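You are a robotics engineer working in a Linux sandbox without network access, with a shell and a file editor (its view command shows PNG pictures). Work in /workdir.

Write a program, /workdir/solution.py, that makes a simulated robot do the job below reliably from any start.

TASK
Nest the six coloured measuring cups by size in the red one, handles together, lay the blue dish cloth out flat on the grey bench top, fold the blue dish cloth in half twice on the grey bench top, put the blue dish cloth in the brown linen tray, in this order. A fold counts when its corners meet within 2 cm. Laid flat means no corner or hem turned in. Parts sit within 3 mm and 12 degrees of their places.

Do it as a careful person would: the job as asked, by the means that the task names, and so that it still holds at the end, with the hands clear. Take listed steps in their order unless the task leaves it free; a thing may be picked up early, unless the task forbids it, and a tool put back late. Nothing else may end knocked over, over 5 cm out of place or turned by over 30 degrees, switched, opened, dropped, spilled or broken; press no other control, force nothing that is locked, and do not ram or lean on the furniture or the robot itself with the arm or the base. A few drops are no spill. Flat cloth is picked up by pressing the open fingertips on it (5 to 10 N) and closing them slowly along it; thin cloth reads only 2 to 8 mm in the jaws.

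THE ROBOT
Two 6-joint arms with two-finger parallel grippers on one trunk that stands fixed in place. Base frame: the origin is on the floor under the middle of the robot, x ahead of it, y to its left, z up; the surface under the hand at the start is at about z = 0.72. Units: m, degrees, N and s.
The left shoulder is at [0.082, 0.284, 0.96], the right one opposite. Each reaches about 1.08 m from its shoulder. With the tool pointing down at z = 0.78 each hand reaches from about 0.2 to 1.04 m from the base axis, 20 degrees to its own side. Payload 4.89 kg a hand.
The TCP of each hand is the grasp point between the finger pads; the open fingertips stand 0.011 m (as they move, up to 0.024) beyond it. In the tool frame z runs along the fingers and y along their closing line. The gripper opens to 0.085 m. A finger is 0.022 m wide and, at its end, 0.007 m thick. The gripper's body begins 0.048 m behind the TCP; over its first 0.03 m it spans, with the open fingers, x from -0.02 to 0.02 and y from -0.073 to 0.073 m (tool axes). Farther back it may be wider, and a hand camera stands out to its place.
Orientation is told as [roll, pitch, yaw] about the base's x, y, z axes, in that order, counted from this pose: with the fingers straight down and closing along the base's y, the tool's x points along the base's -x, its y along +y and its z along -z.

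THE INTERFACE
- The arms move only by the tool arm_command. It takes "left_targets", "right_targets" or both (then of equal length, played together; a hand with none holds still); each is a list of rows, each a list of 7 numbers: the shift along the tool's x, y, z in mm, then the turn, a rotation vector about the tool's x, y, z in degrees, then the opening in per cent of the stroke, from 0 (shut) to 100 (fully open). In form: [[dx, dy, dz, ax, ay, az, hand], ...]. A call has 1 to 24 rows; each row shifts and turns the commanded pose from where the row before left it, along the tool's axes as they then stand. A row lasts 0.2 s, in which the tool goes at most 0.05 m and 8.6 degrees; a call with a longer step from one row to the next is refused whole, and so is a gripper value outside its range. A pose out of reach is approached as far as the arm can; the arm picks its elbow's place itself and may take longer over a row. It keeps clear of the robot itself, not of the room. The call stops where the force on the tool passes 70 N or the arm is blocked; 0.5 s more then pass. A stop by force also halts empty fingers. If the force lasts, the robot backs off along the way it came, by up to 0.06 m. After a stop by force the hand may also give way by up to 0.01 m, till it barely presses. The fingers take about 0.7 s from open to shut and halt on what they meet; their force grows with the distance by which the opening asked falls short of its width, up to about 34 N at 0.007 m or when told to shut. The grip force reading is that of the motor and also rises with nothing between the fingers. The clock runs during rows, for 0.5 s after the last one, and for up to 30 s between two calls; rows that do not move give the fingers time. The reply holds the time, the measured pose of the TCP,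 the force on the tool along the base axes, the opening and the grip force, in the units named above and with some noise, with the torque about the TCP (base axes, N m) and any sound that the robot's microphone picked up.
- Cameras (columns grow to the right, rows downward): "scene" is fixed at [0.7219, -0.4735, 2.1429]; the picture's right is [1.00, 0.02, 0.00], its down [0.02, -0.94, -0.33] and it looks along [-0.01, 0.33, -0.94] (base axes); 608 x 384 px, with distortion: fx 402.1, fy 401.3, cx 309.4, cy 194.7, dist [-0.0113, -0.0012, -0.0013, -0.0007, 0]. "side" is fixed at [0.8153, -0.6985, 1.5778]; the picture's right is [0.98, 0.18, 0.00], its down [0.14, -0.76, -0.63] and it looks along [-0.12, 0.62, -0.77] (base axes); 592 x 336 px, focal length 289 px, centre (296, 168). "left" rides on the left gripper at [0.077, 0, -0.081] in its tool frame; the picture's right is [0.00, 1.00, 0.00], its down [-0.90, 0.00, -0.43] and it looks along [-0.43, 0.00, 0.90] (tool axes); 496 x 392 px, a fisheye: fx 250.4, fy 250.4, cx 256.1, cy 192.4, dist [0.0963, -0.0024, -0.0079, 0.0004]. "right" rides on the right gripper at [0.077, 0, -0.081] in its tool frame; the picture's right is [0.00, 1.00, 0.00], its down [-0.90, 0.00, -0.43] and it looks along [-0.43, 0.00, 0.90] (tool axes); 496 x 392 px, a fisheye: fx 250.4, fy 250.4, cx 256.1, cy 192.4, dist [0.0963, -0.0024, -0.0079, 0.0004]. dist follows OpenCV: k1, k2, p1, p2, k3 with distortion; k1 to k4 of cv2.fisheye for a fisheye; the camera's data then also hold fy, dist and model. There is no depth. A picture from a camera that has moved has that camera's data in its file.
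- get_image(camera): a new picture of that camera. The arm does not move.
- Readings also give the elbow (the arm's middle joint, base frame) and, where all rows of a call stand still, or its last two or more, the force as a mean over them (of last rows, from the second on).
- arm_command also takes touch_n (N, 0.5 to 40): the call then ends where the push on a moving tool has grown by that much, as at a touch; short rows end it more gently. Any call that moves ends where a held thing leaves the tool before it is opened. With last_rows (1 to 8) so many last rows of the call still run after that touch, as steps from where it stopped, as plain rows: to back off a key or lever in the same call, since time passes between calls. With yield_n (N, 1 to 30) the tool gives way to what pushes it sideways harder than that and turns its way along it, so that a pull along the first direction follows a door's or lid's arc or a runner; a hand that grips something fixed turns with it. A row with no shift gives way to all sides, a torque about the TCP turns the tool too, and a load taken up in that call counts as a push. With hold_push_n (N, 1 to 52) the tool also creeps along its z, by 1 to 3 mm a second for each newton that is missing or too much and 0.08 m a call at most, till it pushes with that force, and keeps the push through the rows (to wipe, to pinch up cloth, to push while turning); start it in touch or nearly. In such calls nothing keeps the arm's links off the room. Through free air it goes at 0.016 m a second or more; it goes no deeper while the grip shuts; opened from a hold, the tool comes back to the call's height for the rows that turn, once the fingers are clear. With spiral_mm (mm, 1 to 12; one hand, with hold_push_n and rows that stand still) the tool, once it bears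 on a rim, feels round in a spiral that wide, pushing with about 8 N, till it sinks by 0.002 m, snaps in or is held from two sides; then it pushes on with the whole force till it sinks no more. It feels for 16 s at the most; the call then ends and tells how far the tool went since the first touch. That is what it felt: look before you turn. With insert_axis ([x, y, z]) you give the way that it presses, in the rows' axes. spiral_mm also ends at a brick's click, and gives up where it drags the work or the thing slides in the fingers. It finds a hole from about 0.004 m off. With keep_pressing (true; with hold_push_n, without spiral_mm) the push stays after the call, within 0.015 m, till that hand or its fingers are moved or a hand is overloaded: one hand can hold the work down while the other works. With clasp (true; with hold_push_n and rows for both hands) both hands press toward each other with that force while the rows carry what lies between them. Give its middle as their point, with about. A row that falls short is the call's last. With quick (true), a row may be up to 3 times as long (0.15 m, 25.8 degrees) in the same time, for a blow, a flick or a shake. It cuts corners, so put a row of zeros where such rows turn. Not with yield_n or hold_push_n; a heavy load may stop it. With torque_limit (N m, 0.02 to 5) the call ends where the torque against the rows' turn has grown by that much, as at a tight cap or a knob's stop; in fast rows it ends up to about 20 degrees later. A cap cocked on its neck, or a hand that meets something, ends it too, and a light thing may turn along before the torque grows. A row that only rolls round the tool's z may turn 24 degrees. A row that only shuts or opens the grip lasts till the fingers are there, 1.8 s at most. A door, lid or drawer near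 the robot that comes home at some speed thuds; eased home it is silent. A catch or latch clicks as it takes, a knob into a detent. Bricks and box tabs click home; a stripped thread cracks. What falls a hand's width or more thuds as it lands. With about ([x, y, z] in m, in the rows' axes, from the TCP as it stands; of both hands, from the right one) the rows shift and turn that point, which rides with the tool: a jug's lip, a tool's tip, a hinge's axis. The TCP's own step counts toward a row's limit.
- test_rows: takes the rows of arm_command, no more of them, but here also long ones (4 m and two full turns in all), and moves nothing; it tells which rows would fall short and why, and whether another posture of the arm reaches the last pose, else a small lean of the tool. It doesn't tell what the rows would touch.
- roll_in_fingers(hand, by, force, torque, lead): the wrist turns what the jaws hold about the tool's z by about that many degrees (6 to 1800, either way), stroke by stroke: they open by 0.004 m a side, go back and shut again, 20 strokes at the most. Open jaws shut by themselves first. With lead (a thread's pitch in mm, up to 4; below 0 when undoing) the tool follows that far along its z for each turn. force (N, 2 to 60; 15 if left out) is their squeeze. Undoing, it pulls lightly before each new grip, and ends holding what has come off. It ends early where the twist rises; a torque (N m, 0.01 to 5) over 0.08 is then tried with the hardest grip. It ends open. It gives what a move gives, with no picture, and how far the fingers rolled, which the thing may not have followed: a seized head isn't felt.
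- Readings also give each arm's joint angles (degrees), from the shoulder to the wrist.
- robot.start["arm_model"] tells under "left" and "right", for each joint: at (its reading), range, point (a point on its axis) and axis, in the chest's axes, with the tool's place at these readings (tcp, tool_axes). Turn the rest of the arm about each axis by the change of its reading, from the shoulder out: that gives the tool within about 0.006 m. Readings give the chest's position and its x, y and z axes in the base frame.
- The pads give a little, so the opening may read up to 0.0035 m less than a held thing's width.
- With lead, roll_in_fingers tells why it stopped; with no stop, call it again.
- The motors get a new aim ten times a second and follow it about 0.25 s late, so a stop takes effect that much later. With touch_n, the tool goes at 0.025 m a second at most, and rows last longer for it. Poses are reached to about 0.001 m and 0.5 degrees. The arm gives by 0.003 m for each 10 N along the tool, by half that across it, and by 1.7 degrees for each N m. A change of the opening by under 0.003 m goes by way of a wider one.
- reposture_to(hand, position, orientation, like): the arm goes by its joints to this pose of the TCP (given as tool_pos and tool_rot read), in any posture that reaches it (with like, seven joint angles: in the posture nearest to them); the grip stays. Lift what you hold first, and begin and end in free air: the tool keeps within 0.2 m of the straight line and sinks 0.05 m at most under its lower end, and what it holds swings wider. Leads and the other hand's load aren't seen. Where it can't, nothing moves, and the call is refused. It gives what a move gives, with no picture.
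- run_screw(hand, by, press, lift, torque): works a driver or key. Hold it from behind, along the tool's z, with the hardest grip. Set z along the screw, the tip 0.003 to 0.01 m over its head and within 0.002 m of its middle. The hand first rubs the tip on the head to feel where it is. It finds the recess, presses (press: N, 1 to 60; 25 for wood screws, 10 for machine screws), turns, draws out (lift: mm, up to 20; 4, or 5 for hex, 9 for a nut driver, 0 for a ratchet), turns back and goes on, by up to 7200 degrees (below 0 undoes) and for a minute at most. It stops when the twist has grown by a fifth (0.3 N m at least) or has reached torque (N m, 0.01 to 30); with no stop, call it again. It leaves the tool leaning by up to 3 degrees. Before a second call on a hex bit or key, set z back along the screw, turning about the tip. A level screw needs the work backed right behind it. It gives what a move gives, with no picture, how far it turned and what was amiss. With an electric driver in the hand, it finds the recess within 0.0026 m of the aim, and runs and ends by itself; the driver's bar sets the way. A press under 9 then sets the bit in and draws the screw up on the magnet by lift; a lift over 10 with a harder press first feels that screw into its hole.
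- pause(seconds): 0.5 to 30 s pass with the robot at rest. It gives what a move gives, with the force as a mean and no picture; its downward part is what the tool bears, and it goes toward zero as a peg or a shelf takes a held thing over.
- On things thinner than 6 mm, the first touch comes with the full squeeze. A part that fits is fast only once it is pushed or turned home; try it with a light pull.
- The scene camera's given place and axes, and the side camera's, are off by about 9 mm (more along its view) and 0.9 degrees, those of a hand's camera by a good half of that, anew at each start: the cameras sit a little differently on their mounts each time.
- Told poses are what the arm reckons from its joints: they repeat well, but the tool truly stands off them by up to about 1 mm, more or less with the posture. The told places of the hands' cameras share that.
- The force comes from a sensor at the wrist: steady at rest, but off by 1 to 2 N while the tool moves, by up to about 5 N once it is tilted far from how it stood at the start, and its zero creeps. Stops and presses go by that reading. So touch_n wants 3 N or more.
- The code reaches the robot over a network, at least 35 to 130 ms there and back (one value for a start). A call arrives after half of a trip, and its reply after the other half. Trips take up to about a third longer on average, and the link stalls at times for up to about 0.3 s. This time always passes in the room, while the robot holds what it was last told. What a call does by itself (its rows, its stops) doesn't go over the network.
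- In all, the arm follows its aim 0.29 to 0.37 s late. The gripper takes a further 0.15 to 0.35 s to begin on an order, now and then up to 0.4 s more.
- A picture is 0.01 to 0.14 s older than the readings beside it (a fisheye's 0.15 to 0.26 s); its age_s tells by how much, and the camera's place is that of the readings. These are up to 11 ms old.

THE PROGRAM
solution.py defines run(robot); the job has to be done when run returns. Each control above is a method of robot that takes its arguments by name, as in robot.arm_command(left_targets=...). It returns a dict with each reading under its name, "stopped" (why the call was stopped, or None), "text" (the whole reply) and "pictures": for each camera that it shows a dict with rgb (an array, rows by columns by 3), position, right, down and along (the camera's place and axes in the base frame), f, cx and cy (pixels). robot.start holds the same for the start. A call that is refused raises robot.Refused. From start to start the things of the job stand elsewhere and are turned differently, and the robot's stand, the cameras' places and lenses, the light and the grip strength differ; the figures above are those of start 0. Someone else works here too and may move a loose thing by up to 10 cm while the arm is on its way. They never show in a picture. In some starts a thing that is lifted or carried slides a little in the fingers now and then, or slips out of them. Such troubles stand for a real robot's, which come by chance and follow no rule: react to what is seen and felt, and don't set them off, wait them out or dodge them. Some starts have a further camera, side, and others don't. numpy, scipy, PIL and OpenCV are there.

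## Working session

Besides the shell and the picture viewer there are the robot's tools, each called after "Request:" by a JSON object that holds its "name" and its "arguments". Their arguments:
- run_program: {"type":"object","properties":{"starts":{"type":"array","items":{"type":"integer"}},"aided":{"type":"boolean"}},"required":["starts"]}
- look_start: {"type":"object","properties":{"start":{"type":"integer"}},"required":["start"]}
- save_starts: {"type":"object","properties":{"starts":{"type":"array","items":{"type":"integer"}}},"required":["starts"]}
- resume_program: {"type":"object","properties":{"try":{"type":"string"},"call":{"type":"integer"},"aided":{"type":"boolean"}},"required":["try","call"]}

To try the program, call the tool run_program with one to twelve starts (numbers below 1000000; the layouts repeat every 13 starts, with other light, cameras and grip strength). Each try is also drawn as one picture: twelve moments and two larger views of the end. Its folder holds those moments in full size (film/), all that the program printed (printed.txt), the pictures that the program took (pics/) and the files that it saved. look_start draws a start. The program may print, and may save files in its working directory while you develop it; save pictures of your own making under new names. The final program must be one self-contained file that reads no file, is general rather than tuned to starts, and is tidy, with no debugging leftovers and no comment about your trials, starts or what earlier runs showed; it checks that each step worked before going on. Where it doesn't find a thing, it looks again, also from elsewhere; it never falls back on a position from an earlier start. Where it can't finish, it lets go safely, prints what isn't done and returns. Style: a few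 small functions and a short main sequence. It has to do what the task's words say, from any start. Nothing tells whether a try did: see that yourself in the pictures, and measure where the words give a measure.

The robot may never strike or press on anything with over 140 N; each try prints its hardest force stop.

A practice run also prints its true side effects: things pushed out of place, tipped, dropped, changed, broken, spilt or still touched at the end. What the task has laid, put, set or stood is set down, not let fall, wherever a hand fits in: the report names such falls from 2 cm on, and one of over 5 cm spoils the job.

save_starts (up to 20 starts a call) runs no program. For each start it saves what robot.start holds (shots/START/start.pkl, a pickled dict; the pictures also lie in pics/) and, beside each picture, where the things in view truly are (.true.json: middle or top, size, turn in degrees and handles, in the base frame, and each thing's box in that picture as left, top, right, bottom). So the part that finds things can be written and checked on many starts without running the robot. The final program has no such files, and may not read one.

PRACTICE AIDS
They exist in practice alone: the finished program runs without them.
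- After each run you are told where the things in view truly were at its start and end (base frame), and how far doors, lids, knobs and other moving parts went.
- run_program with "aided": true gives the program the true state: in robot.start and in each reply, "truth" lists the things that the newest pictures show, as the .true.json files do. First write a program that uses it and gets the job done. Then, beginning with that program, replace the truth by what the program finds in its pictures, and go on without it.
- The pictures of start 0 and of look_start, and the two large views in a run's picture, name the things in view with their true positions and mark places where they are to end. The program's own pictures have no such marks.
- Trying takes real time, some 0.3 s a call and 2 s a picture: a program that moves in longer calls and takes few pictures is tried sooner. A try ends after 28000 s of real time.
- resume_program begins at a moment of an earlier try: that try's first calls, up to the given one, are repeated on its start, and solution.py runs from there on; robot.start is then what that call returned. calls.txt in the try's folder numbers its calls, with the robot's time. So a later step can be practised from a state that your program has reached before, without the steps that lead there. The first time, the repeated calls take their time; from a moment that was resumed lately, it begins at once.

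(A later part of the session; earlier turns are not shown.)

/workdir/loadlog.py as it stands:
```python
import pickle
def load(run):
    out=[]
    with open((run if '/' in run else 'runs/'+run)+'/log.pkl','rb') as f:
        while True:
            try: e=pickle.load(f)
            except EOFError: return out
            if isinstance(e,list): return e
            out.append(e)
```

```bash
cd /workdir && cat src/flat.py && cat src/cloth_do.py
```

```text
# ---- Laying the cloth flat

FLAP = 0.024                           # what is turned in by more than this is out of a stroke's reach
Fault = namedtuple("Fault", "pos inward depth")       # where the cloth's outline may be a fold, and how much is missing there


def box_corners(box):
    """The near left, near right, far right and far left corner of a box."""
    hems = [np.array([a * heading(box.yaw), b * heading(box.yaw + 90)]) for a, b in ((1, -1), (1, 1), (-1, 1), (-1, -1))]
    return [Spot(box.middle - np.array([box.depth, box.width]) / 2 @ both, both, None, 0) for both in hems]


def short_chords(body, box):
    """Both ends of the lines across the cloth that are too short."""
    for yaw, station in itertools.product((box.yaw, box.yaw + 90), np.linspace(-0.135, 0.135, 5)):
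        along, across, _ = ((body - box.middle) @ turn(UP, yaw)).T
        chord = along[np.abs(across - station) < 0.004]
        low, high = chord.min(initial=0), chord.max(initial=0)
        if high - low < SIDE - 0.0115:
            for end, way in ((low, 1), (high, -1)):
                yield Fault(box.middle + turn(UP, yaw) @ [end, station, 0], way * heading(yaw), SIDE - high + low)


def tip_fault(corner, depth):
    inward = unit(corner.hems.sum(axis=0))
    return Fault(corner.pos + depth * inward, inward, depth)


def notch(view, body, corner):
    """How much is missing at a corner's tip. The bench may pass for white there, so the blue is measured as well."""
    depths = (body - corner.pos) @ unit(corner.hems.sum(axis=0))
    blue = value_at(blueness(view.rgb), view.pixels(body)) > 0.5
    return max(depths.min(initial=0.06), depths[blue].min(initial=0.06) - 0.0057 * (corner.kind != 0))


def survey(rig, bench, box):
    """Looks closely at the four quarters of the open cloth; gives its corners and the places where it may be turned in."""
    ring, tips, body = [], [], []
    for corner in box_corners(box):
        view = rig.look(bench.nearer_hand(corner.pos), corner.pos + 0.04 * corner.hems.sum(axis=0), 0.27)
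        body.append(quarter_points(view, corner))
        corner = closer_corner(view, corner) or corner
        offsets = (body[-1] - corner.pos) @ corner.hems.T
        if corner.fit < 0.8:
            corner = corner._replace(pos=corner.pos + offsets[offsets.max(axis=1) < 0.065].min(axis=0, initial=0.03) @ corner.hems)
        tip = tip_fault(corner, notch(view, body[-1], corner))
        ring.append(corner)
        tips.append(tip._replace(depth=max(tip.depth, 0.01 * (corner.kind is None))))
    kinds = [corner.kind for corner in ring]
    least = 0.0075 if kinds.count(0) == kinds.count(1) == 2 else 0.005
    faults = list(short_chords(np.vstack(body), box)) + [tip for tip in tips if tip.depth > least]
    return ring, faults


def stroke_out(rig, bench, fault):
    """Pins the cloth with one finger and sweeps the other outward just above it, which turns back what stands up there."""
    pin, hand = fault.pos + (fault.depth + 0.02) * fault.inward, bench.nearer_hand(fault.pos)
    for stroke in np.minimum(2 * fault.depth + np.array([0.03, 0.018]), STROKE):
        for _, (_, rot, _) in pinch_axes(hand, Grip(pin, fault.inward, stroke, fault.inward), -45 * OUTWARD[hand], bench):
            rot = turn(np.cross(UP, fault.inward), 2.5) @ rot
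            inner = rot[:, 1] * np.sign(rot[:, 1] @ fault.inward)
            path = [(tip_pose(pin - gap / 2 * inner, rot, gap), rot, gap) for gap in np.linspace(0.008, stroke, 13)]
            rig.go(other(hand), PARK[other(hand)], down())
            come_down(rig, {hand: path[0]})
            rig.move({hand: STILL * 4 + jaws_first([(pos + 0.006 * UP, rot, gap) for pos, rot, gap in path])}, hold_push_n=5)
            return rig.move({hand: [shifted(rig, hand, 0.1 * UP)]})


def turn_over(rig, bench, ring):
    """Bites the near hem at the bench's edge and lays the cloth out with its other face up."""
    hem = bench.at(bench.edge - OVERHANG)
    slide_end(rig, *end_of(ring[:2]), hem, 0.06)
    lay_over(rig, bench, take_end(rig, hem, 0, HEM_SPAN, IN))


def lies_open(top, least):
    box = outline_box(top)
    return top.area > least * SIDE ** 2 and box.filled > 0.87 and max(box.depth, box.width) < SIDE + 0.035


def stripes_ahead(top):
    """Whether the stripes run away from the robot. The second crease then lies along them, and holds the layers best in a tow."""
    return np.abs(np.diff(top.soft, axis=1)).sum() > np.abs(np.diff(top.soft, axis=0)).sum()


def wants_side(top):
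    """Whether the open cloth should be hung by a side: to let a flap there trail and unroll, or to turn its stripes ahead."""
    box = outline_box(top)
    narrower = box.depth - box.width - (0.008 if stripes_ahead(top) else -0.008)
    return narrower > 0 if abs(narrower) > 0.022 else not stripes_ahead(top)


def touch_up(rig, bench, top):
    """Strokes out what is turned in, on either face of the open cloth; gives its corners if that makes it flat."""
    left, turns = np.inf, 0
    for _ in range(16):
        box = outline_box(top)
        if top.body[:, 0].min() < bench.edge + 0.016:
            slide_end(rig, *end_of(box_corners(box)[:1:-1]), bench.at(bench.edge + SIDE + 0.03), -0.06)
        else:
            ring, faults = survey(rig, bench, box)
            depths = [fault.depth for fault in faults]
            if max(depths, default=0) < (0.0095 if left < np.inf else 0.001):
                return ring
            if any(fault.depth > FLAP and abs(fault.inward[1]) > 0.9 for fault in faults):
                return None
            if sum(depths) < 0.75 * left and max(depths) < FLAP:
                left = sum(depths)
                for fault in sorted(faults, key=lambda fault: -fault.pos[1]):
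                    stroke_out(rig, bench, fault)
            elif turns < 3 and ring[0].fit * ring[1].fit > 0.7:
                left, turns = np.inf, turns + 1
                turn_over(rig, bench, ring)
            else:
                return None
        top = see_cloth(rig, bench, bench.at(bench.edge + 0.2))
        if not lies_open(top, 0.8):
            return None


def lay_flat(rig, bench):
    """Hangs and lays the cloth, by ever better holds, till it lies flat; gives its corners."""
    missed, released, hem, best = [], [], None, 0
    for _ in range(24):
        top = see_cloth(rig, bench, bench.at(bench.edge + 0.22))
        sideways = wants_side(top) if lies_open(top, 0.8 if hem is None else 0.93) else None
        if stripes_ahead(top) and not sideways and lies_open(top, 0.935 if top.area > 1.02 * best else 0.8):
            if ring := touch_up(rig, bench, top):
                return ring
            top, best, sideways = see_cloth(rig, bench, bench.at(bench.edge + 0.22)), 0, True
        best = max(best, top.area)
        # A hem that has just been let go of may lie rolled over, and its fold then looks like the hem itself.
        corners = [c._replace(fit=c.fit - 0.05 * any(np.linalg.norm(c.pos - p) < 0.1 for p in released)) for c in find_corners(top)]
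        holds = [*corner_holds(corners), *hem_holds(top, corners), *tip_holds(top, corners)]
        plan = choose_plan(holds, bench, missed, released, hem, sideways)
        failed, released = open_further(rig, bench, plan) if plan else (fetch(rig, bench, top, missed), [])
        missed, hem = (missed + failed, hem) if failed else ([], plan and plan.hold.hem)
    raise Stuck("the cloth isn't laid flat")


# ---- Opening the cloth

# A pinch: where the fingers meet, the way from the outer to the inner finger, the gap to start from and, for a
# pinch that closes along a hem, the way that the cloth lies. A hold is two pinches with the cloth's length between.
Grip = namedtuple("Grip", "pos inward gap body")
Hold = namedtuple("Hold", "grips length worth hem")
ALONG, OUT, IN = 0, 1, -1              # two hands close along their line, or across it with the cameras out or in
CORNER_GAP, CORNER_INSET = 0.042, 0.012        # of a pinch at a corner: the opening, and how far inside the hems it starts
HEM_GAP, HEM_INSET = 0.044, 0.029              # of a pinch across a hem


def tip_pose(place, rot, gap):
    """The TCP's position with the fingertips' lowest edge at a place."""
    return place + 0.011 * abs(rot[2, 0]) * UP - tip_reach(gap) * rot[:, 2]


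def reached(hand, place, rot, gap):
    """The waypoint that has the fingertips at a place, leaning forward as far as the arm needs."""
    for angle in range(0, 61, 2):
        tilted = turn([0, 1, 0], -angle) @ rot
        if stretch(hand, tip_pose(place, tilted, gap), tilted) < FULL_STRETCH:
            break
    return tip_pose(place, tilted, gap), tilted, gap


def pair(middle, yaw, span, facing, lean=0.0, gap=0.0):
    """A waypoint for each hand, with the fingertips that far apart on a line across the heading yaw."""
    ahead, side = heading(yaw), heading(yaw + 90)
    splay = np.clip((0.22 - span) * 155, 0, 18) * abs(facing) * (span > 0)
    return {h: reached(h, middle + OUTWARD[h] * span / 2 * side,
                       turn(side, -lean) @ turn(ahead, -OUTWARD[h] * splay) @ down(yaw - 90 * OUTWARD[h] * facing), gap)
            for h in HANDS}


def swing(start, yaw, end, span, facing, lean=0.0, gap=0.0):
    """The waypoints that take a pair from start, where it is turned by yaw, to end, where it is square to the bench."""
    return [pair(start + (end - start) * t, yaw * (1 - t), span, facing, lean * t * t, gap)
            for t in np.linspace(0, 1, 3 + int(abs(yaw) / 12))]


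def together(points, hands=HANDS):
    return {h: [p[h] for p in points] for h in hands}


def holding(rig):
    """The hands that are shut on something as thin as the cloth."""
    return [h for h in HANDS if rig.gap[h] < 0.001 and 0.0006 < rig.width(h) < 0.022]


def shifted(rig, hand, shift):
    """The waypoint that far from where a hand is, leaned as far as the arm needs."""
    pos = rig.pos(hand) + shift
    return pos, leaned(hand, pos, rig.rot(hand)), None


def carry(rig, points, step, hands=HANDS):
    """Takes the cloth through these waypoints; tells whether the hands still have it."""
    return not rig.move(together(points, hands), step=step) and holding(rig) == list(hands)


def let_go(rig):
    """Opens the fingers and takes both hands up."""
    rig.move({h: [(None, None, HEM_GAP), *STILL, shifted(rig, h, 0.09 * UP)] for h in HANDS}, step=0.03)


def corner_grip(corner, hem):
    along, body = corner.hems[hem], corner.hems[1 - hem]
    return Grip(corner.pos + CORNER_GAP * along + CORNER_INSET * (along + body), along, CORNER_GAP, body)


def edge_grip(place, inward):
    return Grip(place + HEM_INSET * inward, inward, HEM_GAP, None)


def start_of(grip):
    """Where a pinch begins: a corner is drawn in towards the inner finger, which stays in place."""
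    return grip.pos - grip.inward * grip.gap / 2 * (grip.body is not None)


def corner_holds(corners):
    """Holds on two corners that are the ends of one hem."""
    for (a, b), hem in itertools.product(itertools.combinations(corners, 2), (0, 1)):
        way, span = unit(b.pos - a.pos), np.linalg.norm(b.pos - a.pos)
        if (0.27 < span < SIDE + 0.015 and min(a.hems[hem] @ way, -b.hems[hem] @ way) > 0.8
                and a.hems[1 - hem] @ b.hems[1 - hem] > 0.5 and (a.kind == b.kind) == (hem == 0)):
            yield Hold((corner_grip(a, hem), corner_grip(b, hem)), SIDE - 2 * (CORNER_INSET + CORNER_GAP) + 0.015,
                       4 + 10 * (min(a.fit, 0.95) + min(b.fit, 0.95) - 1.9) + 25 * min(span - 0.315, 0), None)


def hem_holds(top, corners):
    """Holds on a corner and on a place farther along one of its hems."""
    for corner, hem in itertools.product(corners, (0, 1)):
        first = edge_grip(corner.pos + (HEM_INSET - 0.015) * corner.hems[hem], corner.hems[1 - hem])
        for length, spot in trace_hem(top, corner, hem):
            yield Hold((first, edge_grip(spot.pos, spot.hems[1 - hem])), min(length - 0.02, 0.28),
                       1.2 + 6 * np.linalg.norm(spot.pos - corner.pos) + 14 * min(corner.fit - 0.95, 0), hem)


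def tip_holds(top, corners):
    """Holds on two places where the outline sticks out."""
    tips = [(edge_grip(place, inward), 1.05 - bluntness) for place, inward, bluntness in find_tips(top)]
    tips += [(edge_grip(c.pos, unit(c.hems.sum(axis=0))), c.fit) for c in corners]
    for (a, first), (b, second) in itertools.combinations(tips, 2):
        span = np.linalg.norm(a.pos - b.pos)
        yield Hold((a, b), 0.28, (first + second) / 2 + 3 * min(span, 0.24) - 4 * max(span - SIDE, 0), None)


def pinch_axes(hand, grip, yaw, bench):
    """The tool axes near a yaw with which a hand can make this pinch, the most upright first."""
    rot = down(yaw + wrap(2 * (bearing(grip.inward) + 90 - yaw)) / 2)
    for lean in (0, 8, -8, 16, -16, 24, -24):
        tilted = turn(grip.inward, lean) @ rot
        pos = tip_pose(start_of(grip), tilted, grip.gap)
        if reaches(hand, pos + 0.04 * UP, tilted) and bench.room(pos, tilted, grip.gap) > 0:
            yield abs(lean), (pos, tilted, grip.gap)


def plan_pinches(grips, yaw, facing, bench):
    """The poses from which both hands make their pinches, or None if they can't."""
    options = [list(pinch_axes(h, grips[h], yaw - 60 * OUTWARD[h] * facing, bench)) for h in HANDS]
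    for left, right in sorted(itertools.product(*options), key=lambda both: both[0][0] + both[1][0]):
        poses = {"left": left[1], "right": right[1]}
        if room_between(poses) > 0.004:
            return poses


Plan = namedtuple("Plan", "hold grips poses middle yaw span facing away")


def choose_plan(holds, bench, missed, released, last_hem, sideways):
    """The most promising hold that the arms can take: at a side or not, as asked, and unlike the last and those that missed."""
    ways = []
    for hold in holds:
        for left, right in itertools.permutations(hold.grips):
            yaw = wrap(bearing(left.pos - right.pos) - 90)
            behind = (left.inward + right.inward if left.body is None else left.body) @ heading(yaw) < 0
            again = (sum(np.linalg.norm(grip.pos - place) < 0.025 for grip in hold.grips for place in missed)
                     + all(any(np.linalg.norm(grip.pos - place) < 0.07 for place in released) for grip in hold.grips)
                     + (hold.hem is not None and hold.hem == last_hem))
            if abs(yaw) < 110 and np.linalg.norm(left.pos - right.pos) > 0.12:
                worth = hold.worth + 1.5 * (sideways == (abs(yaw) > 45)) + 0.3 * behind - abs(yaw) / 500 - 0.4 * again
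                ways.append((worth, hold, left, right, yaw, behind))
    for _, hold, left, right, yaw, behind in sorted(ways, key=lambda way: -way[0]):
        grips, facing = {"left": left, "right": right}, OUT if left.body is None else ALONG
        middle, span = (left.pos + right.pos) / 2, min(np.linalg.norm(left.pos - right.pos), hold.length)
        poses = plan_pinches(grips, yaw, facing, bench)
        if poses and all(room_between(lifted) > 0 and all(reaches(h, *lifted[h][:2]) for h in HANDS)
                         for lifted in swing(middle + 0.18 * UP, yaw, bench.at(middle[0], 0.3), span, facing)):
            return Plan(hold, grips, poses, middle, yaw, span, facing, behind or facing == OUT)


def come_down(rig, poses):
    """Brings the open fingertips from above to just over these poses."""
    high = {h: (pos + 0.12 * UP, leaned(h, pos + 0.12 * UP, rot), gap) for h, (pos, rot, gap) in poses.items()}
    rig.move(together([high, *[{h: (pos + z * UP, rot, gap) for h, (pos, rot, gap) in poses.items()} for z in (0.04, 0.006)]], poses))


def pinch(rig, shifts):
    """Presses the open fingertips on the cloth and closes them, shifting each hand that far; tells whether all caught it."""
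    rig.move({h: STILL * 3 + [(rig.pos(h) + shift * i / 8, None, rig.gap[h] * max(7 - i, 0) / 8) for i in range(9)] + STILL * 2
              for h, shift in shifts.items()}, hold_push_n=7)
    if holding(rig) == list(shifts):
        pressed = {h: [(rig.pos(h) + 0.004 * UP, None, None)] for h in shifts}
        rig.move({h: [shifted(rig, h, 0.05 * UP)] + STILL for h in shifts}, step=0.02)
        if holding(rig) == list(shifts):
            return True
        rig.move(pressed)
    return False


def turn_in(rig, middle, yaw, facing, gap):
    """Takes both hands high over a place, and turns them there like a pair with that yaw."""
    over = middle + 0.2 * UP
    rig.move(together(swing(over, yaw, over + 0.05 * UP, 0.3, facing, gap=gap)[::-1]))


def pull_taut(rig, span, most, ease):
    """Parts the hands until the cloth between them is taut; gives the distance to keep, which is that much less."""
    if span < most - 0.005:
        before = rig.pos("left")[1] - rig.pos("right")[1]
        stopped = rig.move({h: [(rig.pos(h) + [0, OUTWARD[h] * (most - span) / 2, 0], None, None)] for h in HANDS},
                           step=0.003, touch_n=3)
        span += rig.pos("left")[1] - rig.pos("right")[1] - before - ease * bool(stopped)
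    return span


def spread_open(rig):
    """Opens the pinches while pressing lightly, so that the outer fingers smooth the corners out."""
    gap, side = CORNER_GAP + 0.004, unit(level(rig.pos("left") - rig.pos("right")))
    rig.move({h: STILL * 2 + [(rig.pos(h) + side * OUTWARD[h] * gap / 2 * min((i - 1) / 6, 1), None, gap * min(i / 6, 1))
                              for i in range(1, 8)] for h in HANDS}, hold_push_n=6)
    rig.move({h: [shifted(rig, h, 0.09 * UP)] for h in HANDS})


def laying_path(plan, edge):
    """The x and height of the hands on the way from where the cloth hangs free to where it lies."""
    if plan.facing != ALONG:
        return [(edge + 0.08, 0.42), (edge - 0.05, 0.42), (edge - 0.05, 0.25), (edge + 0.12, 0.13), (edge + 0.39, 0.02)]
    if plan.away:
        far = max(edge + 0.335, 0.84)
        return [(edge + 0.05, 0.37), (edge - 0.04, 0.36), (edge - 0.04, 0.27), (edge + 0.12, 0.19), (far - 0.06, 0.05), (far, 0.006)]
    near = max(edge + 0.03, 0.5)
    return [(near + 0.38, 0.37), (near + 0.38, 0.34), (near + 0.08, 0.08), (near, 0.006)]


def haul(rig, bench):
    """Lets the cloth hang from the hand that has it, draws it out along the lane and lets it go."""
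    for _ in range(3):
        if hands := holding(rig):
            rig.move({h: [shifted(rig, h, 0.1 * UP)] + ([] if h in hands else [(PARK[h], down(), HEM_GAP)]) for h in HANDS})
            span = np.linalg.norm(rig.pos("left") - rig.pos("right")) * (len(hands) - 1)
            path = ((0.06, 0.46), (0.2, 0.2), (0.46, 0.02))
            if carry(rig, [pair(bench.at(bench.edge + x, height), 0, span, OUT) for x, height in path], 0.04, hands):
                break
    let_go(rig)


def lay(rig, bench, plan):
    """Spans the pinched cloth between the hands, lets it hang and lays it along the lane; tells whether they kept it."""
    aside = (0.28 - plan.hold.length) / 2 * plan.facing * (1 if plan.grips["left"] is plan.hold.grips[0] else -1)
    path = [bench.at(*point) + [0, aside, 0] for point in laying_path(plan, bench.edge)]
    if not carry(rig, swing(plan.middle + 0.18 * UP, plan.yaw, path[0], plan.span - 0.005, plan.facing), 0.04):
        return False
    span = pull_taut(rig, plan.span - 0.005, plan.hold.length, 0.012)
    return holding(rig) == list(HANDS) and carry(rig, [pair(point, 0, span, plan.facing) for point in path[1:]], 0.035)


def open_further(rig, bench, plan):
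    """Carries out a plan; gives the places where pinches missed and those where the cloth was let go."""
    turn_in(rig, plan.middle, plan.yaw, plan.facing, HEM_GAP)
    come_down(rig, plan.poses)
    if pinch(rig, {h: grip.pos - start_of(grip) for h, grip in plan.grips.items()}) and not lay(rig, bench, plan):
        haul(rig, bench)
        return [], []
    missed = [grip.pos for h, grip in plan.grips.items() if h not in holding(rig)]
    released = [level(rig.pos(h) + 0.024 * rig.rot(h)[:, 2]) + BENCH_Z * UP for h in HANDS if not missed]
    spread_open(rig) if plan.facing == ALONG else let_go(rig)
    return missed, released


def fetch(rig, bench, top, missed):
    """Takes the cloth with one hand, by a tip or else by its middle, and hauls it into the lane; gives where that missed."""
    middle = top.body[np.linalg.norm(top.body - top.body.mean(axis=0), axis=1).argmin()]
    grips = [edge_grip(place, inward) for place, inward, _ in find_tips(top)]
    grips += [Grip(middle, heading(yaw), 0.07, None) for yaw in (0, 90)]
    grips.sort(key=lambda grip: sum(np.linalg.norm(grip.pos - place) < 0.025 for place in missed))
    for grip, hand in itertools.product(grips, HANDS[::-1]):
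        for _, pose in pinch_axes(hand, grip, -60 * OUTWARD[hand], bench):
            rig.move({h: [(PARK[h], down(), HEM_GAP)] for h in HANDS})
            come_down(rig, {hand: pose})
            caught = pinch(rig, {hand: np.zeros(3)})
            haul(rig, bench)
            return [] if caught else [grip.pos]
    raise Stuck("the cloth lies where no hand gets at it")
```

```bash
cd /workdir && cat src/base.py && cat cupoff.py && cat /tmp/s.py && cat src/dbg.py | head -200
```

```text
"""Nests the measuring cups, lays the dish cloth out flat, folds it twice and puts it in the linen tray.

Everything is found with the two hand cameras. The cloth is opened by hanging it from two pinches and drawing it over the
bench's edge; to fold it or to carry it, an end is slid over that edge, where the jaws can take all its layers at once.
"""
import functools
import itertools
import re
from collections import namedtuple

import cv2
import numpy as np
from scipy import ndimage
from scipy.spatial.transform import Rotation as Rot

HANDS = ("left", "right")
OUTWARD = {"left": 1.0, "right": -1.0}
DOWN = np.diag([-1.0, 1.0, -1.0])      # tool axes with the fingers straight down
UP = np.array([0.0, 0.0, 1.0])
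STROKE = 0.085
STILL = [(None, None, None)]          # a waypoint that keeps position, axes and gap


class Stuck(Exception):
    """A step can't be finished."""


class Spoilt(Stuck):
    """A step with the cloth went wrong, so that it has to be laid out anew."""


class Doubled(Spoilt):
    """A hem has rolled over as the jaws took it."""


def unit(v):
    v = np.asarray(v, float)
    return v / max(np.linalg.norm(v), 1e-12)


def wrap(deg):
    return (deg + 180.0) % 360.0 - 180.0


def turn(axis, deg):
    return Rot.from_rotvec(unit(axis) * np.radians(deg)).as_matrix()


def down(yaw=0.0, pitch=0.0, roll=0.0):
    """Tool axes for an orientation told as the robot tells it."""
    return Rot.from_euler("xyz", [roll, pitch, yaw], degrees=True).as_matrix() @ DOWN


def tip_reach(gap):
    """How far the fingertips stand beyond the TCP at this opening."""
    sine = 0.651 - (STROKE - gap) / 0.1143
    return 0.011 + 0.05715 * (np.sqrt(1 - sine ** 2) - 0.759)


def solve(misfit, x, soft, prior=None, rounds=4):
    """Robust least squares from x on; a prior is (expected values, weights). Also gives the misfit left."""
    expected, weights = prior or (x, np.full(len(x), 1e-3))
    for _ in range(rounds):
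        left = misfit(x)
        slopes = np.stack([(misfit(x + d) - left) / 1e-5 for d in np.eye(len(x)) * 1e-5], axis=1)
        trust = 1 / (1 + (left / soft) ** 2)
        normal = slopes.T @ (slopes * trust[:, None]) + np.diag(weights ** 2)
        x = x - np.linalg.solve(normal, slopes.T @ (trust * left) + weights ** 2 * (x - expected))
    return x, misfit(x)


def heading(deg):
    return np.array([np.cos(np.radians(deg)), np.sin(np.radians(deg)), 0.0])


def bearing(v):
    return np.degrees(np.arctan2(v[1], v[0]))


def level(v):
    return np.array([v[0], v[1], 0.0])


def swing_twist(start, end):
    """The turn between two tool orientations: a tilt of the tool's z (rotation vector), then a roll (degrees)."""
    relative = start.T @ end
    axis = np.cross(UP, relative[:, 2])
    swing = unit(axis) * np.arctan2(np.linalg.norm(axis), relative[2, 2])
    return swing, bearing((Rot.from_rotvec(-swing).as_matrix() @ relative)[:, 0])


class Arms:
    """Moves of both hands to poses in the base frame."""

    def __init__(self, robot):
        self.robot = robot
        self.now = robot.start
        self.gap = {h: min(self.now[h + "_finger_gap"], STROKE) for h in HANDS}

    def pos(self, hand):
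        return np.array(self.now[hand + "_tool_pos"], float)

    def rot(self, hand):
        roll, pitch, yaw = self.now[hand + "_tool_rot"]
        return down(yaw, pitch, roll)

    def force(self, hand):
        return np.array(self.now.get(hand + "_mean force", self.now[hand + "_force"]), float)

    def width(self, hand):
        return self.now[hand + "_finger_gap"]

    def rows(self, paths, step, spin):
        """Rows that take each hand through its (position, axes, gap) waypoints, in step, and the waypoint of each row."""
        state = {h: (self.pos(h), self.rot(h), self.gap[h]) for h in paths}
        rows, marks = {h: [] for h in paths}, []
        for k in range(max(len(path) for path in paths.values())):
            legs, count = {}, 1
            for h, path in paths.items():
                p0, r0, _ = state[h]
                state[h] = [old if new is None else new for old, new in zip(state[h], (path[k:] + STILL)[0])]
                p1, r1, gap = state[h]
                swing, twist = swing_twist(r0, r1)
                twist += 360 * round((wrist_roll(h, p0, r0) - wrist_roll(h, p1, r1) - twist) / 360)
                legs[h] = (np.subtract(p1, p0), r0, swing, twist, gap)
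                count = max(count, int(np.ceil(max(np.linalg.norm(legs[h][0]) / step,
                                                   np.hypot(np.degrees(np.linalg.norm(swing)), twist) / spin))))
            for h, (shift, r0, swing, twist, gap) in legs.items():
                axes = [r0 @ Rot.from_rotvec(swing * t).as_matrix() @ turn(UP, twist * t)
                        for t in np.linspace(0, 1, count + 1)]
                for a, b in zip(axes, axes[1:]):
                    row = [*(a.T @ shift * 1000 / count), *Rot.from_matrix(a.T @ b).as_rotvec(degrees=True),
                           np.clip(gap / STROKE * 100, 0, 100)]
                    rows[h].append([round(float(v), 4) for v in row])
            marks += [k] * count
        return rows, marks

    def move(self, paths, step=0.045, spin=8.4, **options):
        """Plays the waypoints; returns why the robot stopped, or None. What leaves an opening hand is no reason to stop."""
        rows, marks = self.rows(paths, step, spin)
        for first in range(0, len(marks), 24):
            part = {h: r[first:first + 24] for h, r in rows.items()}
            self.now = self.robot.arm_command(**{h + "_targets": r for h, r in part.items()}, **options)
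            self.gap.update({h: r[-1][6] / 100 * STROKE for h, r in part.items()})
            left = re.search(r"row (\d+) \((\w+) hand\): the held thing left", self.now["stopped"] or "")
            if left and self.gap.get(left[2], 0) > 0.001:
                done = marks[min(first + max(int(left[1]) - 1, 0), len(marks) - 1)]
                return self.move({h: path[done:] or STILL for h, path in paths.items()}, step, spin, **options)
            if self.now["stopped"]:
                break
        return self.now["stopped"]

    def go(self, hand, pos=None, rot=None, gap=None, **options):
        return self.move({hand: [(pos, rot, gap)]}, **options)

    def picture(self, camera):
        self.shot = self.robot.get_image(camera=camera)
        return self.shot["pictures"][camera]
import sys,numpy as np
from loadlog import load
N=['red','orange','yellow','green','blue','purple']
out=[]
for run in sys.argv[1:]:
    try: L=load(run)
    except Exception as e: continue
    T={}
    for e in L:
        for t in e[2].get('truth',[]): T[t['name']]=t
    try: C=[T[n+' nesting cup'] for n in N]
    except KeyError: continue
    ax=[np.array(c['centre'][:2])-(0.098-0.043+0.004*i)/2*np.array([np.cos(np.radians(c['yaw'])),np.sin(np.radians(c['yaw']))]) for i,c in enumerate(C)]
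    d=(np.array(ax)-ax[0])[1:]*1000
    if np.abs(d).max()>15: continue
    out.append(d); print(run[5:],np.round(d[:,0]).astype(int),np.round(d[:,1]).astype(int),'%.1f'%np.linalg.norm(d,axis=1).max())
out=np.array(out); print(out.mean(0).round(2).T,out.std(0).round(2).T,(np.linalg.norm(out,axis=2).max(1)>2.9).mean())
import sys,re
sys.path.insert(0,'/workdir')
import numpy as np
from loadlog import load
for run in sys.argv[1:]:
    txt=open(run+'/out.txt').read(); L=load(run)
    for m in re.finditer(r'PH #(\d+) let1',txt):
        i=int(m[1]); oc=[np.array(next(t for t in L[j][2]['truth'] if t['name']=='blue dish cloth')['own_corners']) for j in (i,i+1)]
        o=np.lexsort((oc[0][:,2],oc[0][:,1]<oc[0][:,1].mean()))
        print(run[-3:],((oc[1]-oc[0])[o]*1000).round().astype(int).tolist())

import pickle, time
LOG = []
def say(*a):
    with open('out.txt', 'a') as f:
        print(*[np.round(x, 4).tolist() if isinstance(x, (np.ndarray, float)) else x for x in a], file=f)
def cloth(arms):
    for th in getattr(arms, 'shot', arms.now).get('truth', []):
        if th['name'] == 'blue dish cloth':
            return th
def thing(arms, name):
    for th in getattr(arms, 'shot', {}).get('truth', []) + arms.robot.start.get('truth', []):
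        if th['name'] == name:
            return th
def keep(entry):
    LOG.append(entry)
    with open('log.pkl', 'ab') as f:
        pickle.dump(entry, f)
def snap(arms, cam, tag):
    if cam not in HANDS and cam not in arms.robot.start['pictures']: return
    arms.picture(cam)
    keep((tag, cam, {**arms.now, **arms.shot}))
    c = cloth(arms)
    say('pic', len(LOG) - 1, tag, cam, arms.now['time_s'], c and (c['own_corners'], c['lies_open'], c['top_z']))
    return c
_move = Arms.move
def _checked(self, paths, *a, **k):
    s = _move(self, paths, *a, **k)
    for h, path in paths.items():
        goal = [p for p, _, _ in path if p is not None]
        if 'touch_n' not in k and (s or (goal and 'hold_push_n' not in k and np.linalg.norm(goal[-1] - self.pos(h)) > 0.012)):
            say('!!SHORT', h, self.now['time_s'], np.array(goal[-1] if goal else [0]), self.pos(h), s, self.width(h), self.force(h))
    return s
Arms.move = _checked
NPIC = [0]
def sides(c):
    oc = np.array(c['own_corners'])
    return (np.linalg.norm(oc - np.roll(oc, 1, 0), axis=1) * 1000).round().astype(int).tolist()
def gaps(c):
    c = np.array(c['own_corners']); return sorted(int(round(1000 * np.linalg.norm(c[i] - c[j]))) for i, j in itertools.combinations(range(4), 2))
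def shown(top, corners, plan, tag, points=()):
    rig = RIG[0]; im = RIG[1].sample(top.points)[:, :, ::-1].astype(np.float32)
    im = np.clip(im * min(2.2, 225 / np.percentile(im, 98)), 0, 255).astype(np.uint8)
    px = lambda q: tuple(int(round(a)) for a in ((q - top.origin)[1::-1] / CELL))
    for k in corners:
        cv2.putText(im, '%d' % (k.fit * 100), px(k.pos), 0, 0.38, (0, 0, 0), 1)
    c = cloth(rig)
    for k in (c['own_corners'] if c else []): cv2.circle(im, px(np.array(k)), 2, (0, 0, 255), -1)
    for h, g in (plan.grips if plan else {}).items():
        s = start_of(g); cv2.line(im, px(s - g.inward * g.gap / 2), px(s + g.inward * g.gap / 2), (0, 255, 255) if h == 'left' else (0, 128, 255), 2)
    for p in points: cv2.circle(im, px(p), 2, (0, 255, 0), -1)
    cv2.imwrite('top_%02d_%s.png' % (NPIC[0], tag), im[20:-20, 20:-20])
    say('SEE', NPIC[0], '#%d' % (len(LOG) - 1), tag, 't', rig.now['time_s'], 'area %.3f' % (top.area / SIDE ** 2), [int(k.fit * 100) for k in corners],
        c and ('open', c['lies_open'], sides(c) if tag in ('p', 'open') else gaps(c), c['top_z']),
        plan and 'plan facing %d yaw %d span %.3f/%.3f away %d' % (plan.facing, plan.yaw, plan.span, plan.hold.length, plan.away))
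    NPIC[0] += 1
RIG = []
_view = Rig.view
def _logged(self, hand):
    v = _view(self, hand)
    RIG[:] = [self, v]
    keep(('view', hand, {**self.now, **self.shot, 'mount': self.mount[hand]}))
    return v
Rig.view = _logged
def told(rig, bench):
    b, tr, bo = (thing(rig, n) for n in ('grey bench top', 'linen tray', 'drying board'))
    say('BENCH', bench.edge, bench.lane, bench.tray.middle, bench.tray.yaw, bench.board,
        b and tr and bo and ('err', round(bench.edge - b['top'][0] + 0.345, 3), (bench.tray.middle - tr['top']).round(3).tolist(), round(bench.board[1] - bo['centre'][1] + 0.125, 3)))
def fresh(robot):
    """For resumed tries."""
    robot.start = {**robot.start, **robot.pause(seconds=0.5)}
    rig = Rig.__new__(Rig); Arms.__init__(rig, robot)
    rig.mount = {h: (np.zeros(6), 9) for h in HANDS}
    rig.move({h: [(PARK[h], down(), STROKE)] + STILL * 2 for h in HANDS})
    for h in HANDS: rig.view(h)
    robot.start['pictures'] = {}
    return rig
def fake_nest(rig, bench):
    bench.nest = [Cup('red', bench.board + [0.03, 0.047, 0.088], turn(UP, 90))]
def true_bench(rig):
    b = Bench.__new__(Bench); top, tr, bo = (thing(rig, n) for n in ('grey bench top', 'linen tray', 'drying board'))
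    b.edge = top['top'][0] - 0.345; b.tray = Tray(np.array(tr['top']), wrap(4 * tr['yaw']) / 4)
    b.board = np.array([bo['centre'][0], bo['centre'][1] - 0.125, 0.72]); fake_nest(rig, b)
    return b
REC = {}

def boxed(top, box, tag, points=()):
    shown(top, [], None, tag, points); c = cloth(RIG[0])
    say('BOX', tag, box.middle[:2].round(3), 'yaw %.1f depth %.3f width %.3f filled %.2f' % box[1:], c and c['own_corners'])

ORDER = [0, 1, 2, 3]
def true_corners():
    for e in LOG[::-1]:
        for t in e[2].get('truth', []):
            if t['name'] == 'blue dish cloth': return np.array(t['own_corners']), t
def set_order(ring):
    if not LOG or true_corners() is None: return
    oc, c = true_corners(); near, far = np.argsort(oc[:, 0]).reshape(2, 2)
    near = near[np.argsort(oc[near, 1])]; far = far[np.argsort(oc[far, 1])]
    ORDER[:] = [near[1], far[1], far[0], near[0]]
    say('FLAT', sides(c), c['top_z'], 'err', np.round([(k.pos - oc[np.linalg.norm(oc - k.pos, axis=1).argmin()])[:2] * 1000 for k in ring]).astype(int).tolist())
def phase(rig, tag, yaw=0.0, cam=None):
    """Layers L1..L4 along the heading yaw (u), across it (v), and up."""
    if cam: rig.picture(cam); keep((tag, cam, {**rig.now, **rig.shot}))
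    if true_corners() is None: return
    oc, c = true_corners(); oc = oc[ORDER]; w = [round(rig.width(h) * 1000, 1) for h in HANDS]
    if tag[-1] == '1':
        r = (np.array([oc[0] - oc[1], oc[3] - oc[2]]) @ turn(UP, yaw) * 1000).round().astype(int); worst = np.linalg.norm(r, axis=1).max()
    else:
        r = ((oc - level(oc.mean(0)) - 0.72 * UP) @ turn(UP, yaw) * 1000).round().astype(int); worst = gaps(c)[-1]
    say('PH #%d' % (len(LOG) - 1), '%-6s' % tag, ' '.join('%4d %4d %3d |' % tuple(v) for v in r), '%d' % worst, w, c['top_z'], rig.now['time_s'])

def seen(spots, tag):
    if true_corners() is None: return
    oc = true_corners()[0]; out = []
    for k in spots:
        if k is None: out.append('None'); continue
        d = (k.pos - oc)[:, :2]; near = d[np.linalg.norm(d, axis=1) < max(0.025, np.linalg.norm(d, axis=1).min() + 1e-6)]
        out.append('%s yaw %.1f fit %.2f err %s' % (k.pos[:2].round(3), wrap(4 * bearing(k.hems[0])) / 4, k.fit, (near * 1000).round().astype(int).tolist()))
    say('CN #%d' % (len(LOG) - 1), tag, *out)

def tabs(rig, tag, hands=HANDS):
    """Corners near the hands: how far behind the lower fingertip, and how far off its pad."""
    rig.picture(hands[-1]); keep((tag, hands[-1], {**rig.now, **rig.shot}))
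    if true_corners() is None: return
    oc = true_corners()[0][ORDER]; out = []
    for i, c in enumerate(oc):
        h = min(hands, key=lambda h: np.linalg.norm(rig.pos(h) - c)); r = rig.rot(h); n = r[:, 1] * np.sign(r[2, 1]); g = rig.width(h)
        d = c - (rig.pos(h) + tip_reach(min(g, STROKE)) * r[:, 2] - g / 2 * n)
        if np.linalg.norm(d) < 0.06: out.append('L%d s %3d off %3d side %3d z %3d |' % (i + 1, *np.round([-d @ r[:, 2] * 1000, d @ n * 1000, abs(d @ r[:, 0]) * 1000, c[2] * 1000 - 720])))
    say('TAB #%d' % (len(LOG) - 1), '%-5s' % tag, *out, [round(rig.width(h) * 1000, 1) for h in hands])


def hook(name, before=None, after=None, owner=None):
    G = hook.__globals__; f = getattr(owner, name) if owner else G[name]
    def g(*a, **k):
        if before: before(*a, **k)
        r = f(*a, **k)
        if after: after(r, *a, **k)
        return r
    setattr(owner, name, g) if owner else G.__setitem__(name, g)
ST = dict(top=None, corners=[], fold='1')
T = lambda rig: rig.now['time_s']
hook('nest_cups', lambda rig, bench: told(rig, bench), lambda r, rig, bench: say('NESTED', T(rig)))
hook('seated', None, lambda r, s, name: say('seated', name, r, T(s.rig), (s.drift[:2] * 1000).round(1)), Nester)
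hook('push_handle', lambda s, cup, by: say('PUSH', cup.name, by, T(s.rig)), None, Nester)
hook('stand_up', lambda s, cup: say('stand', cup.name, T(s.rig)), None, Nester)
hook('release', lambda s: say('TRY', s.held and s.held.name, s.rig.width('left'), T(s.rig)), None, Nester)
hook('see_cloth', None, lambda r, *a: ST.update(top=r))
hook('corner_holds', lambda corners: ST.update(corners=corners))
hook('choose_plan', None, lambda r, *a: shown(ST['top'], ST['corners'], r, 'p'))
hook('pinch', None, lambda r, rig, shifts: say('pinch', r, [rig.width(h) for h in shifts], T(rig)))
hook('pull_taut', None, lambda r, rig, span, *a: say('taut', span, r, rig.now['stopped']))
hook('fetch', lambda rig, *a: say('FETCH', T(rig)))
hook('haul', lambda rig, *a: say('HAUL', holding(rig), T(rig)))
def _surveyed(r, rig, bench, box):
    ring, faults = r; tc = true_corners()
    say('CLOSE #%d' % (len(LOG) - 4), T(rig), ''.join('-bw'[0 if k.kind is None else k.kind + 1] for k in ring),
        ','.join('%s%d' % ('t' if abs(wrap(4 * (bearing(f.inward) - box.yaw))) > 90 else 'c', f.depth * 1000) for f in faults) or 'ok',
        '|', tc and (sides(tc[1]), tc[1]['top_z'], [int(1000 * np.linalg.norm((tc[0] - k.pos)[:, :2], axis=1).min()) for k in ring]))
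hook('survey', lambda *a: shown(ST['top'], [], None, 'open'), _surveyed)
hook('stroke_out', lambda rig, bench, f: say('stroke', f.pos[:2].round(3), round(bearing(f.inward)), f.depth, T(rig)))
hook('turn_over', lambda *a: ST.update(fold=None))
hook('lay_over', lambda *a: ST.update(fold=None), lambda r, rig, *a: say('FLIPPED', T(rig)))
hook('fold_twice', lambda rig, bench, ring, *a: set_order(ring))
hook('fold', lambda rig, bench, near, *a, **k: ST.update(fold=str(3 - len(near))))
def _folded(r, rig, *a, **k):
    if ST['fold'] == '1': rig.look('right', np.mean([c.pos for c in r], axis=0), 0.4); phase(rig, 'let1')
hook('fold', None, _folded)
hook('stroke_out', None, lambda r, rig, *a: say('stroked', T(rig)))
hook('see_corner', None, lambda r, *a, **k: seen([r], 'corner'))
def _bitten(r, rig, *a):
    say('TAB', ST['fold'], r, [round(rig.width(h) * 1000, 2) for h in HANDS], T(rig))
hook('bite', None, _bitten)
hook('take_end', None, lambda r, rig, *a: ST['fold'] and phase(rig, 'bit' + ST['fold'], 0, 'right'))
hook('slip_out', lambda rig, back: ST['fold'] and phase(rig, 'laid' + ST['fold'], (bearing(back) + 180) * (ST['fold'] == 'T'), 'right'))
hook('take_folded', lambda *a: ST.update(fold='T'), lambda r, rig, *a: phase(rig, 'taken', 0, 'right'))
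_folded_box = folded_box
def folded_box(rig, bench, aim, width, near=0.0):
    try: return _folded_box(rig, bench, aim, width, near)
    finally:
        boxed(ST['top'], outline_box(ST['top'], near), 'box'); phase(rig, 'tray' if ST['fold'] == 'T' else 'fold' + ST['fold'], near + 180 * (ST['fold'] == 'T'))
        if ST['fold'] == 'T': say('INTRAY', ((outline_box(ST['top'], near).middle - bench.tray.middle) @ turn(UP, near))[:2].round(3))
def _spoilt(self, why): Stuck.__init__(self, why); say('SPOILT', why, RIG and T(RIG[0]))
Spoilt.__init__ = _spoilt
hook('dog_eared', None, lambda r, *a: r and say('EAR #%d' % (len(LOG) - 1)))
hook('fanned_out', None, lambda r, *a: say('STACKED #%d' % (len(LOG) - 1), r))
def _side(r, rig, square):
    tc = true_corners()
    if tc: say('SIDE', r[:2].round(3), 'box %d' % (1000 * (r - square.middle + square.depth / 2 * heading(square.yaw)) @ heading(square.yaw)), 'true', np.sort((np.array(tc[1]['corners']) - r) @ heading(square.yaw))[:2].round(3))
hook('near_side', None, _side)
def _before_bite(rig, hem, *a):
    if ST['fold'] == 'T':
        phase(rig, 'slid', 0, 'right'); tc = true_corners()
        if tc: c = np.array(tc[1]['corners']); say('DROOP', ((c[np.argsort(c[:, 0])[:2]] - hem)[:, [0, 2]] * 1000).round().tolist())
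hook('bite', _before_bite)
```

```bash
cd /workdir && ls runs | sed 's/_start.*//' | uniq -c | tail -25; python cupoff.py runs/070_* ; grep -h seated runs/070_start316/out.txt; python cupoff.py runs/06[2-7]_* | tail -70
```

```text
     12 046
      1 047
      1 048
      1 049
      1 050
      1 051
     12 052
      1 053
      1 054
      1 055
      1 056
     12 057
      1 058
      1 059
     12 060
      1 061
      1 062
     12 063
      1 064
      1 065
      1 066
     12 067
     12 068
      1 069
     12 070
070_start312 [ 0  0 -1  0 -2] [-1 -2 -2 -3 -2] 3.0
070_start314 [0 1 1 1 1] [-1 -1 -1 -2 -1] 2.2
070_start315 [0 0 1 0 0] [-1  1  1  1  0] 1.4
070_start316 [0 0 0 0 0] [1 2 2 4 5] 5.0
070_start317 [1 1 1 1 1] [-1 -2 -3 -2 -1] 3.2
070_start318 [ 0  0 -1 -1 -1] [1 2 2 2 2] 2.1
070_start319 [1 0 0 1 1] [ 0 -1  1 -1  1] 1.4
070_start320 [1 2 3 4 4] [ 0 -1  0  1  1] 3.8
070_start321 [-1  0 -1 -1 -2] [ 0  0 -1 -1 -1] 1.9
070_start322 [0 0 0 0 0] [-1  0  1  2  1] 2.0
070_start323 [0 1 0 2 2] [-1 -1 -2 -2 -2] 2.8
[[ 0.23  0.55  0.42  0.64  0.46]
 [-0.36 -0.27 -0.18 -0.09  0.28]] [[0.65 0.7  1.08 1.24 1.48]
 [0.77 1.36 1.64 2.11 1.96]] 0.36363636363636365
seated orange True 44.4 [-0.2, 0.4]
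seated yellow True 70.4 [-0.4, 1.2]
seated green True 103.5 [0.2, 1.2]
seated blue True 129.2 [-0.0, 3.3]
seated purple True 153.9 [0.1, 4.2]
062_start244 [ 0  0  0  0 -1] [-1 -1  0  1  1] 1.3
063_start255 [0 0 0 0 1] [-1 -1 -1 -1  0] 1.0
063_start256 [ 1  1  1 -1  0] [0 0 0 0 0] 1.3
063_start257 [0 0 1 0 0] [-1  1  0  1  0] 1.1
063_start258 [1 1 1 1 1] [1 1 1 1 2] 2.2
063_start259 [ 0 -1  0  1  0] [-1 -1 -2 -2 -1] 2.2
063_start260 [0 0 1 1 1] [1 2 2 3 3] 3.2
063_start261 [0 1 1 1 1] [-1  0  0 -1 -1] 1.4
063_start262 [0 0 1 1 1] [ 0  0 -2 -1 -1] 2.2
063_start263 [0 0 0 1 1] [-1 -1  0 -1  0] 1.4
063_start264 [1 1 1 1 0] [-1 -1 -1 -2 -2] 2.2
063_start265 [ 0 -1 -1 -1 -1] [-1  0 -1  0 -2] 2.2
063_start266 [0 0 0 0 0] [0 1 1 1 2] 2.0
064_start255 [0 0 0 0 1] [-1 -1 -1 -1  0] 1.0
065_start255 [1 2 4 5 6] [1 1 2 3 4] 7.4
066_start255 [0 0 0 0 1] [-1 -1 -1 -1  0] 1.0
067_start267 [1 1 0 1 0] [0 1 1 0 1] 1.4
067_start268 [ 0  0  0  0 -1] [-1 -2 -2 -2 -1] 2.0
067_start269 [ 0  0  0  0 -1] [ 0  0 -1 -1 -2] 2.1
067_start270 [0 1 1 1 1] [ 0  0 -1  0  1] 1.8
067_start271 [1 1 1 1 1] [ 0  0 -1 -2 -2] 2.4
067_start272 [2 2 2 1 1] [ 0  1  1 -1  0] 1.9
067_start273 [0 1 0 0 0] [2 1 1 1 1] 2.0
067_start274 [0 1 1 0 1] [ 0  0  0 -1  0] 1.1
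067_start275 [-1 -1 -1 -1 -1] [ 0  0 -1 -2  0] 2.2
067_start276 [ 0  0 -1  0  0] [-1  0 -1 -1  0] 1.2
067_start277 [ 0  0 -1  1  1] [ 0  0  0 -1 -1] 1.4
067_start278 [-1 -1  0 -1 -2] [ 0  1  0 -1  0] 1.7
[[ 0.24  0.38  0.47  0.52  0.49]
 [-0.24  0.04 -0.25 -0.39  0.08]] [[0.58 0.71 1.03 1.05 1.35]
 [0.79 0.91 1.09 1.36 1.46]] 0.07142857142857142
```

```bash
cd /workdir && for r in runs/070_*; do echo $r $(grep -h "^seated" $r/out.txt | sed 's/seated //; s/True [0-9.]*//'); done; cat drift.py; cat src/cup_see.py | head -60
```

```text
runs/070_start312 orange [-0.3, -0.6] yellow [-0.5, -0.9] green [-1.5, -2.4] blue [-1.1, -2.5] purple [-1.8, -1.8]
runs/070_start313
runs/070_start314 orange [0.1, -0.6] yellow [0.7, -0.5] green [0.5, -0.4] blue [0.8, -0.9] purple [0.8, -0.4]
runs/070_start315 orange [0.1, -0.2] yellow [0.3, 1.0] green [-0.3, 1.2] blue [0.3, 1.5] purple [0.3, 0.3]
runs/070_start316 orange [-0.2, 0.4] yellow [-0.4, 1.2] green [0.2, 1.2] blue [-0.0, 3.3] purple [0.1, 4.2]
runs/070_start317 orange [0.1, -0.8] yellow [0.1, -1.8] green [0.9, -2.0] blue [0.7, -1.7] purple [0.7, -0.9]
runs/070_start318 orange [-0.1, 0.8] yellow [-0.0, 1.0] green [-0.8, 1.2] blue [-1.2, 1.0] purple [-1.4, 0.9]
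runs/070_start319 orange [0.4, 0.1] yellow [0.7, -0.3] green [0.9, 0.9] blue [0.7, -0.0] purple [0.5, 0.9]
runs/070_start320 orange [-0.1, 0.6] yellow [2.2, -0.4] green [2.4, 0.7] blue [2.3, 1.1] purple [2.7, 1.1]
runs/070_start321 orange [-0.7, -0.2] yellow [-0.3, -0.1] green [-0.1, -0.5] blue [-0.9, -0.4] purple [-1.8, -0.7]
runs/070_start322 orange [0.2, -0.7] yellow [0.4, 0.1] green [-0.3, 1.0] blue [0.2, 1.9] purple [0.2, 1.1]
runs/070_start323 orange [0.0, -1.0] yellow [0.2, -0.8] green [1.4, -0.6] blue [1.5, -1.4] purple [1.8, -2.0]
import sys,re,pickle,os,numpy as np
from loadlog import load
from lib0 import *
N=list(CUPS)
if not os.path.exists('driftset.pkl'):
    S=[]
    for run in sys.argv[1:]:
        try: L=load(run); txt=open(run+'/out.txt').read()
        except Exception: continue
        for m in re.finditer(r'seated (\w+) True ([\d.]+)',txt):
            e=[e for e in L if e[1]=='left' and abs(e[2]['time_s']-float(m[2]))<0.3]
            if not e: continue
            e=e[-1][2]; T={t['name']:t for t in e['truth']}
            if m[1]+' nesting cup' not in T or 'red nesting cup' not in T: continue
            S.append((run[5:],m[1],e['pictures']['left'],e['left_tool_pos'],e['left_tool_rot'],e['mount'][0],T['red nesting cup'],T[m[1]+' nesting cup']))
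    pickle.dump(S,open('driftset.pkl','wb'))
S=pickle.load(open('driftset.pkl','rb'))
def cup_of(name,t,nested):
    i=N.index(name); h=heading(t['yaw'])
    return Cup(name,np.array(t['centre'])-(0.055+0.004*i)/2*h+0.028*UP,turn(UP,t['yaw']),nested)
R=[]; rng=np.random.default_rng(0)
for run,name,pic,pos,rot,mount,tr,tt in S:
    v=View(pic); v.pos,v.axes=mounted(np.array(pos),down(rot[2],rot[1],rot[0]),mount); col=Colours(v)
    r0,t0=cup_of('red',tr,False),cup_of(name,tt,True); n=rng.normal(0,0.001,3)
    top=refine_cup(col,t0._replace(rim=t0.rim+n),(6,4,3,2))
    guess=r0._replace(rim=top.rim-0.004*N.index(name)*UP)
    out=[]
    for nested in (False,True):
        red=refine_cup(col,guess._replace(nested=nested),(6,4,3,2),upright=True,turning=False)
        a=level(top.rim-red.rim)
        b=level(top.rim-v.on_plane(v.pixels(red.rim),guess.rim[2]))
        out+=[*(a-level(t0.rim-r0.rim))[:2]*1000,*(b-level(t0.rim-r0.rim))[:2]*1000,red.fit,(red.rim[2]-guess.rim[2])*1000]
    R.append([N.index(name),*out])
R=np.array(R); np.set_printoptions(precision=2,suppress=True,linewidth=200)
for k in range(1,6):
    r=R[R[:,0]==k,1:]; print(k,len(r),'mean',r.mean(0),'\n     std ',r.std(0),'\n     max ',np.abs(r).max(0), r[:,[4,10]].min(0))


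# ---- Seeing the cups

Kind = namedtuple("Kind", "radius hue spread vivid pale")   # least saturation: as a rule, and under glare
CUPS = {"red": Kind(0.043, 4, 15, 0.42, 0.22), "orange": Kind(0.039, 31, 15, 0.68, 0.48),
        "yellow": Kind(0.035, 59, 14, 0.58, 0.26), "green": Kind(0.031, 110, 34, 0.3, 0.15),
        "blue": Kind(0.027, 220, 28, 0.3, 0.18), "purple": Kind(0.023, 284, 36, 0.19, 0.11)}
CUP_HEIGHT, WALL, TAPER, NEST_STEP = 0.056, 0.003, 0.004, 0.004
HANDLE = np.array([0.098, 0.009, 0.003])               # reach from the cup's axis, half width, thickness
Cup = namedtuple("Cup", "name rim axes nested fit", defaults=(False, 0))   # axes: x along the handle, z out of the mouth
ROUND = np.stack([heading(a) for a in np.arange(3.75, 360, 7.5)])


def ramp(x, width):
    return np.clip(x / width + 0.5, 0, 1)


class Colours:
    """Hue, saturation and light of a picture, with its colour cast taken out."""

    def __init__(self, view):
        self.view = view
        self.rgb = cv2.GaussianBlur(view.rgb.astype(np.float32), (0, 0), 0.7) + 6
        self.light = np.log(self.rgb).mean(axis=2)
        tint = np.log(self.rgb) - self.light[..., None]
        pale = (np.abs(tint).max(axis=2) < 0.2) & (self.light > np.median(self.light) - 0.5)
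        red, green, blue = np.moveaxis(tint - (np.median(tint[pale], axis=0) if pale.any() else 0), 2, 0)
        chroma = red - (green + blue) / 2 + 0.866j * (green - blue)
        self.hue, self.vivid = np.angle(chroma, deg=True), np.abs(chroma)
        self.black = ramp(np.percentile(self.light, 80) - 0.6 - self.light, 0.2) * ramp(0.25 - self.vivid, 0.1)
        self.like = functools.cache(self.like)

    def like(self, hue, spread, vivid):
        return ramp(spread - np.abs(wrap(self.hue - hue)), spread / 2) * ramp(self.vivid - vivid, vivid / 2)

    def own(self, kind):
        return self.like(kind.hue, kind.spread, kind.vivid)

    def tinge(self, kind):
        return self.like(kind.hue, kind.spread, kind.pale)


def cup_parts(cup):
    """Points that span the cup's body, and its handle."""
    ring = ROUND[::2] * CUPS[cup.name].radius
    foot = ring if cup.nested else ring - TAPER * ROUND[::2] - CUP_HEIGHT * UP
    tab = np.array([[x, y, z] for x in (ring[0, 0], HANDLE[0]) for y in (-HANDLE[1], HANDLE[1]) for z in (0, -HANDLE[2])])
    return [cup.rim + part @ cup.axes.T for part in (np.vstack([ring, foot]), tab)]


def silhouette(view, cup, shrink=1):
    """A picture with 1 on the cup's body and 2 on its handle."""
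    canvas = np.zeros(np.array(view.rgb.shape[:2]) // shrink, np.uint8)
    for label, part in enumerate(cup_parts(cup), 1):
        cv2.fillConvexPoly(canvas, cv2.convexHull((view.pixels(part) * 8 / shrink).astype(np.int32)), label, shift=3)
    return canvas


def cup_outline(cup, eye):
```

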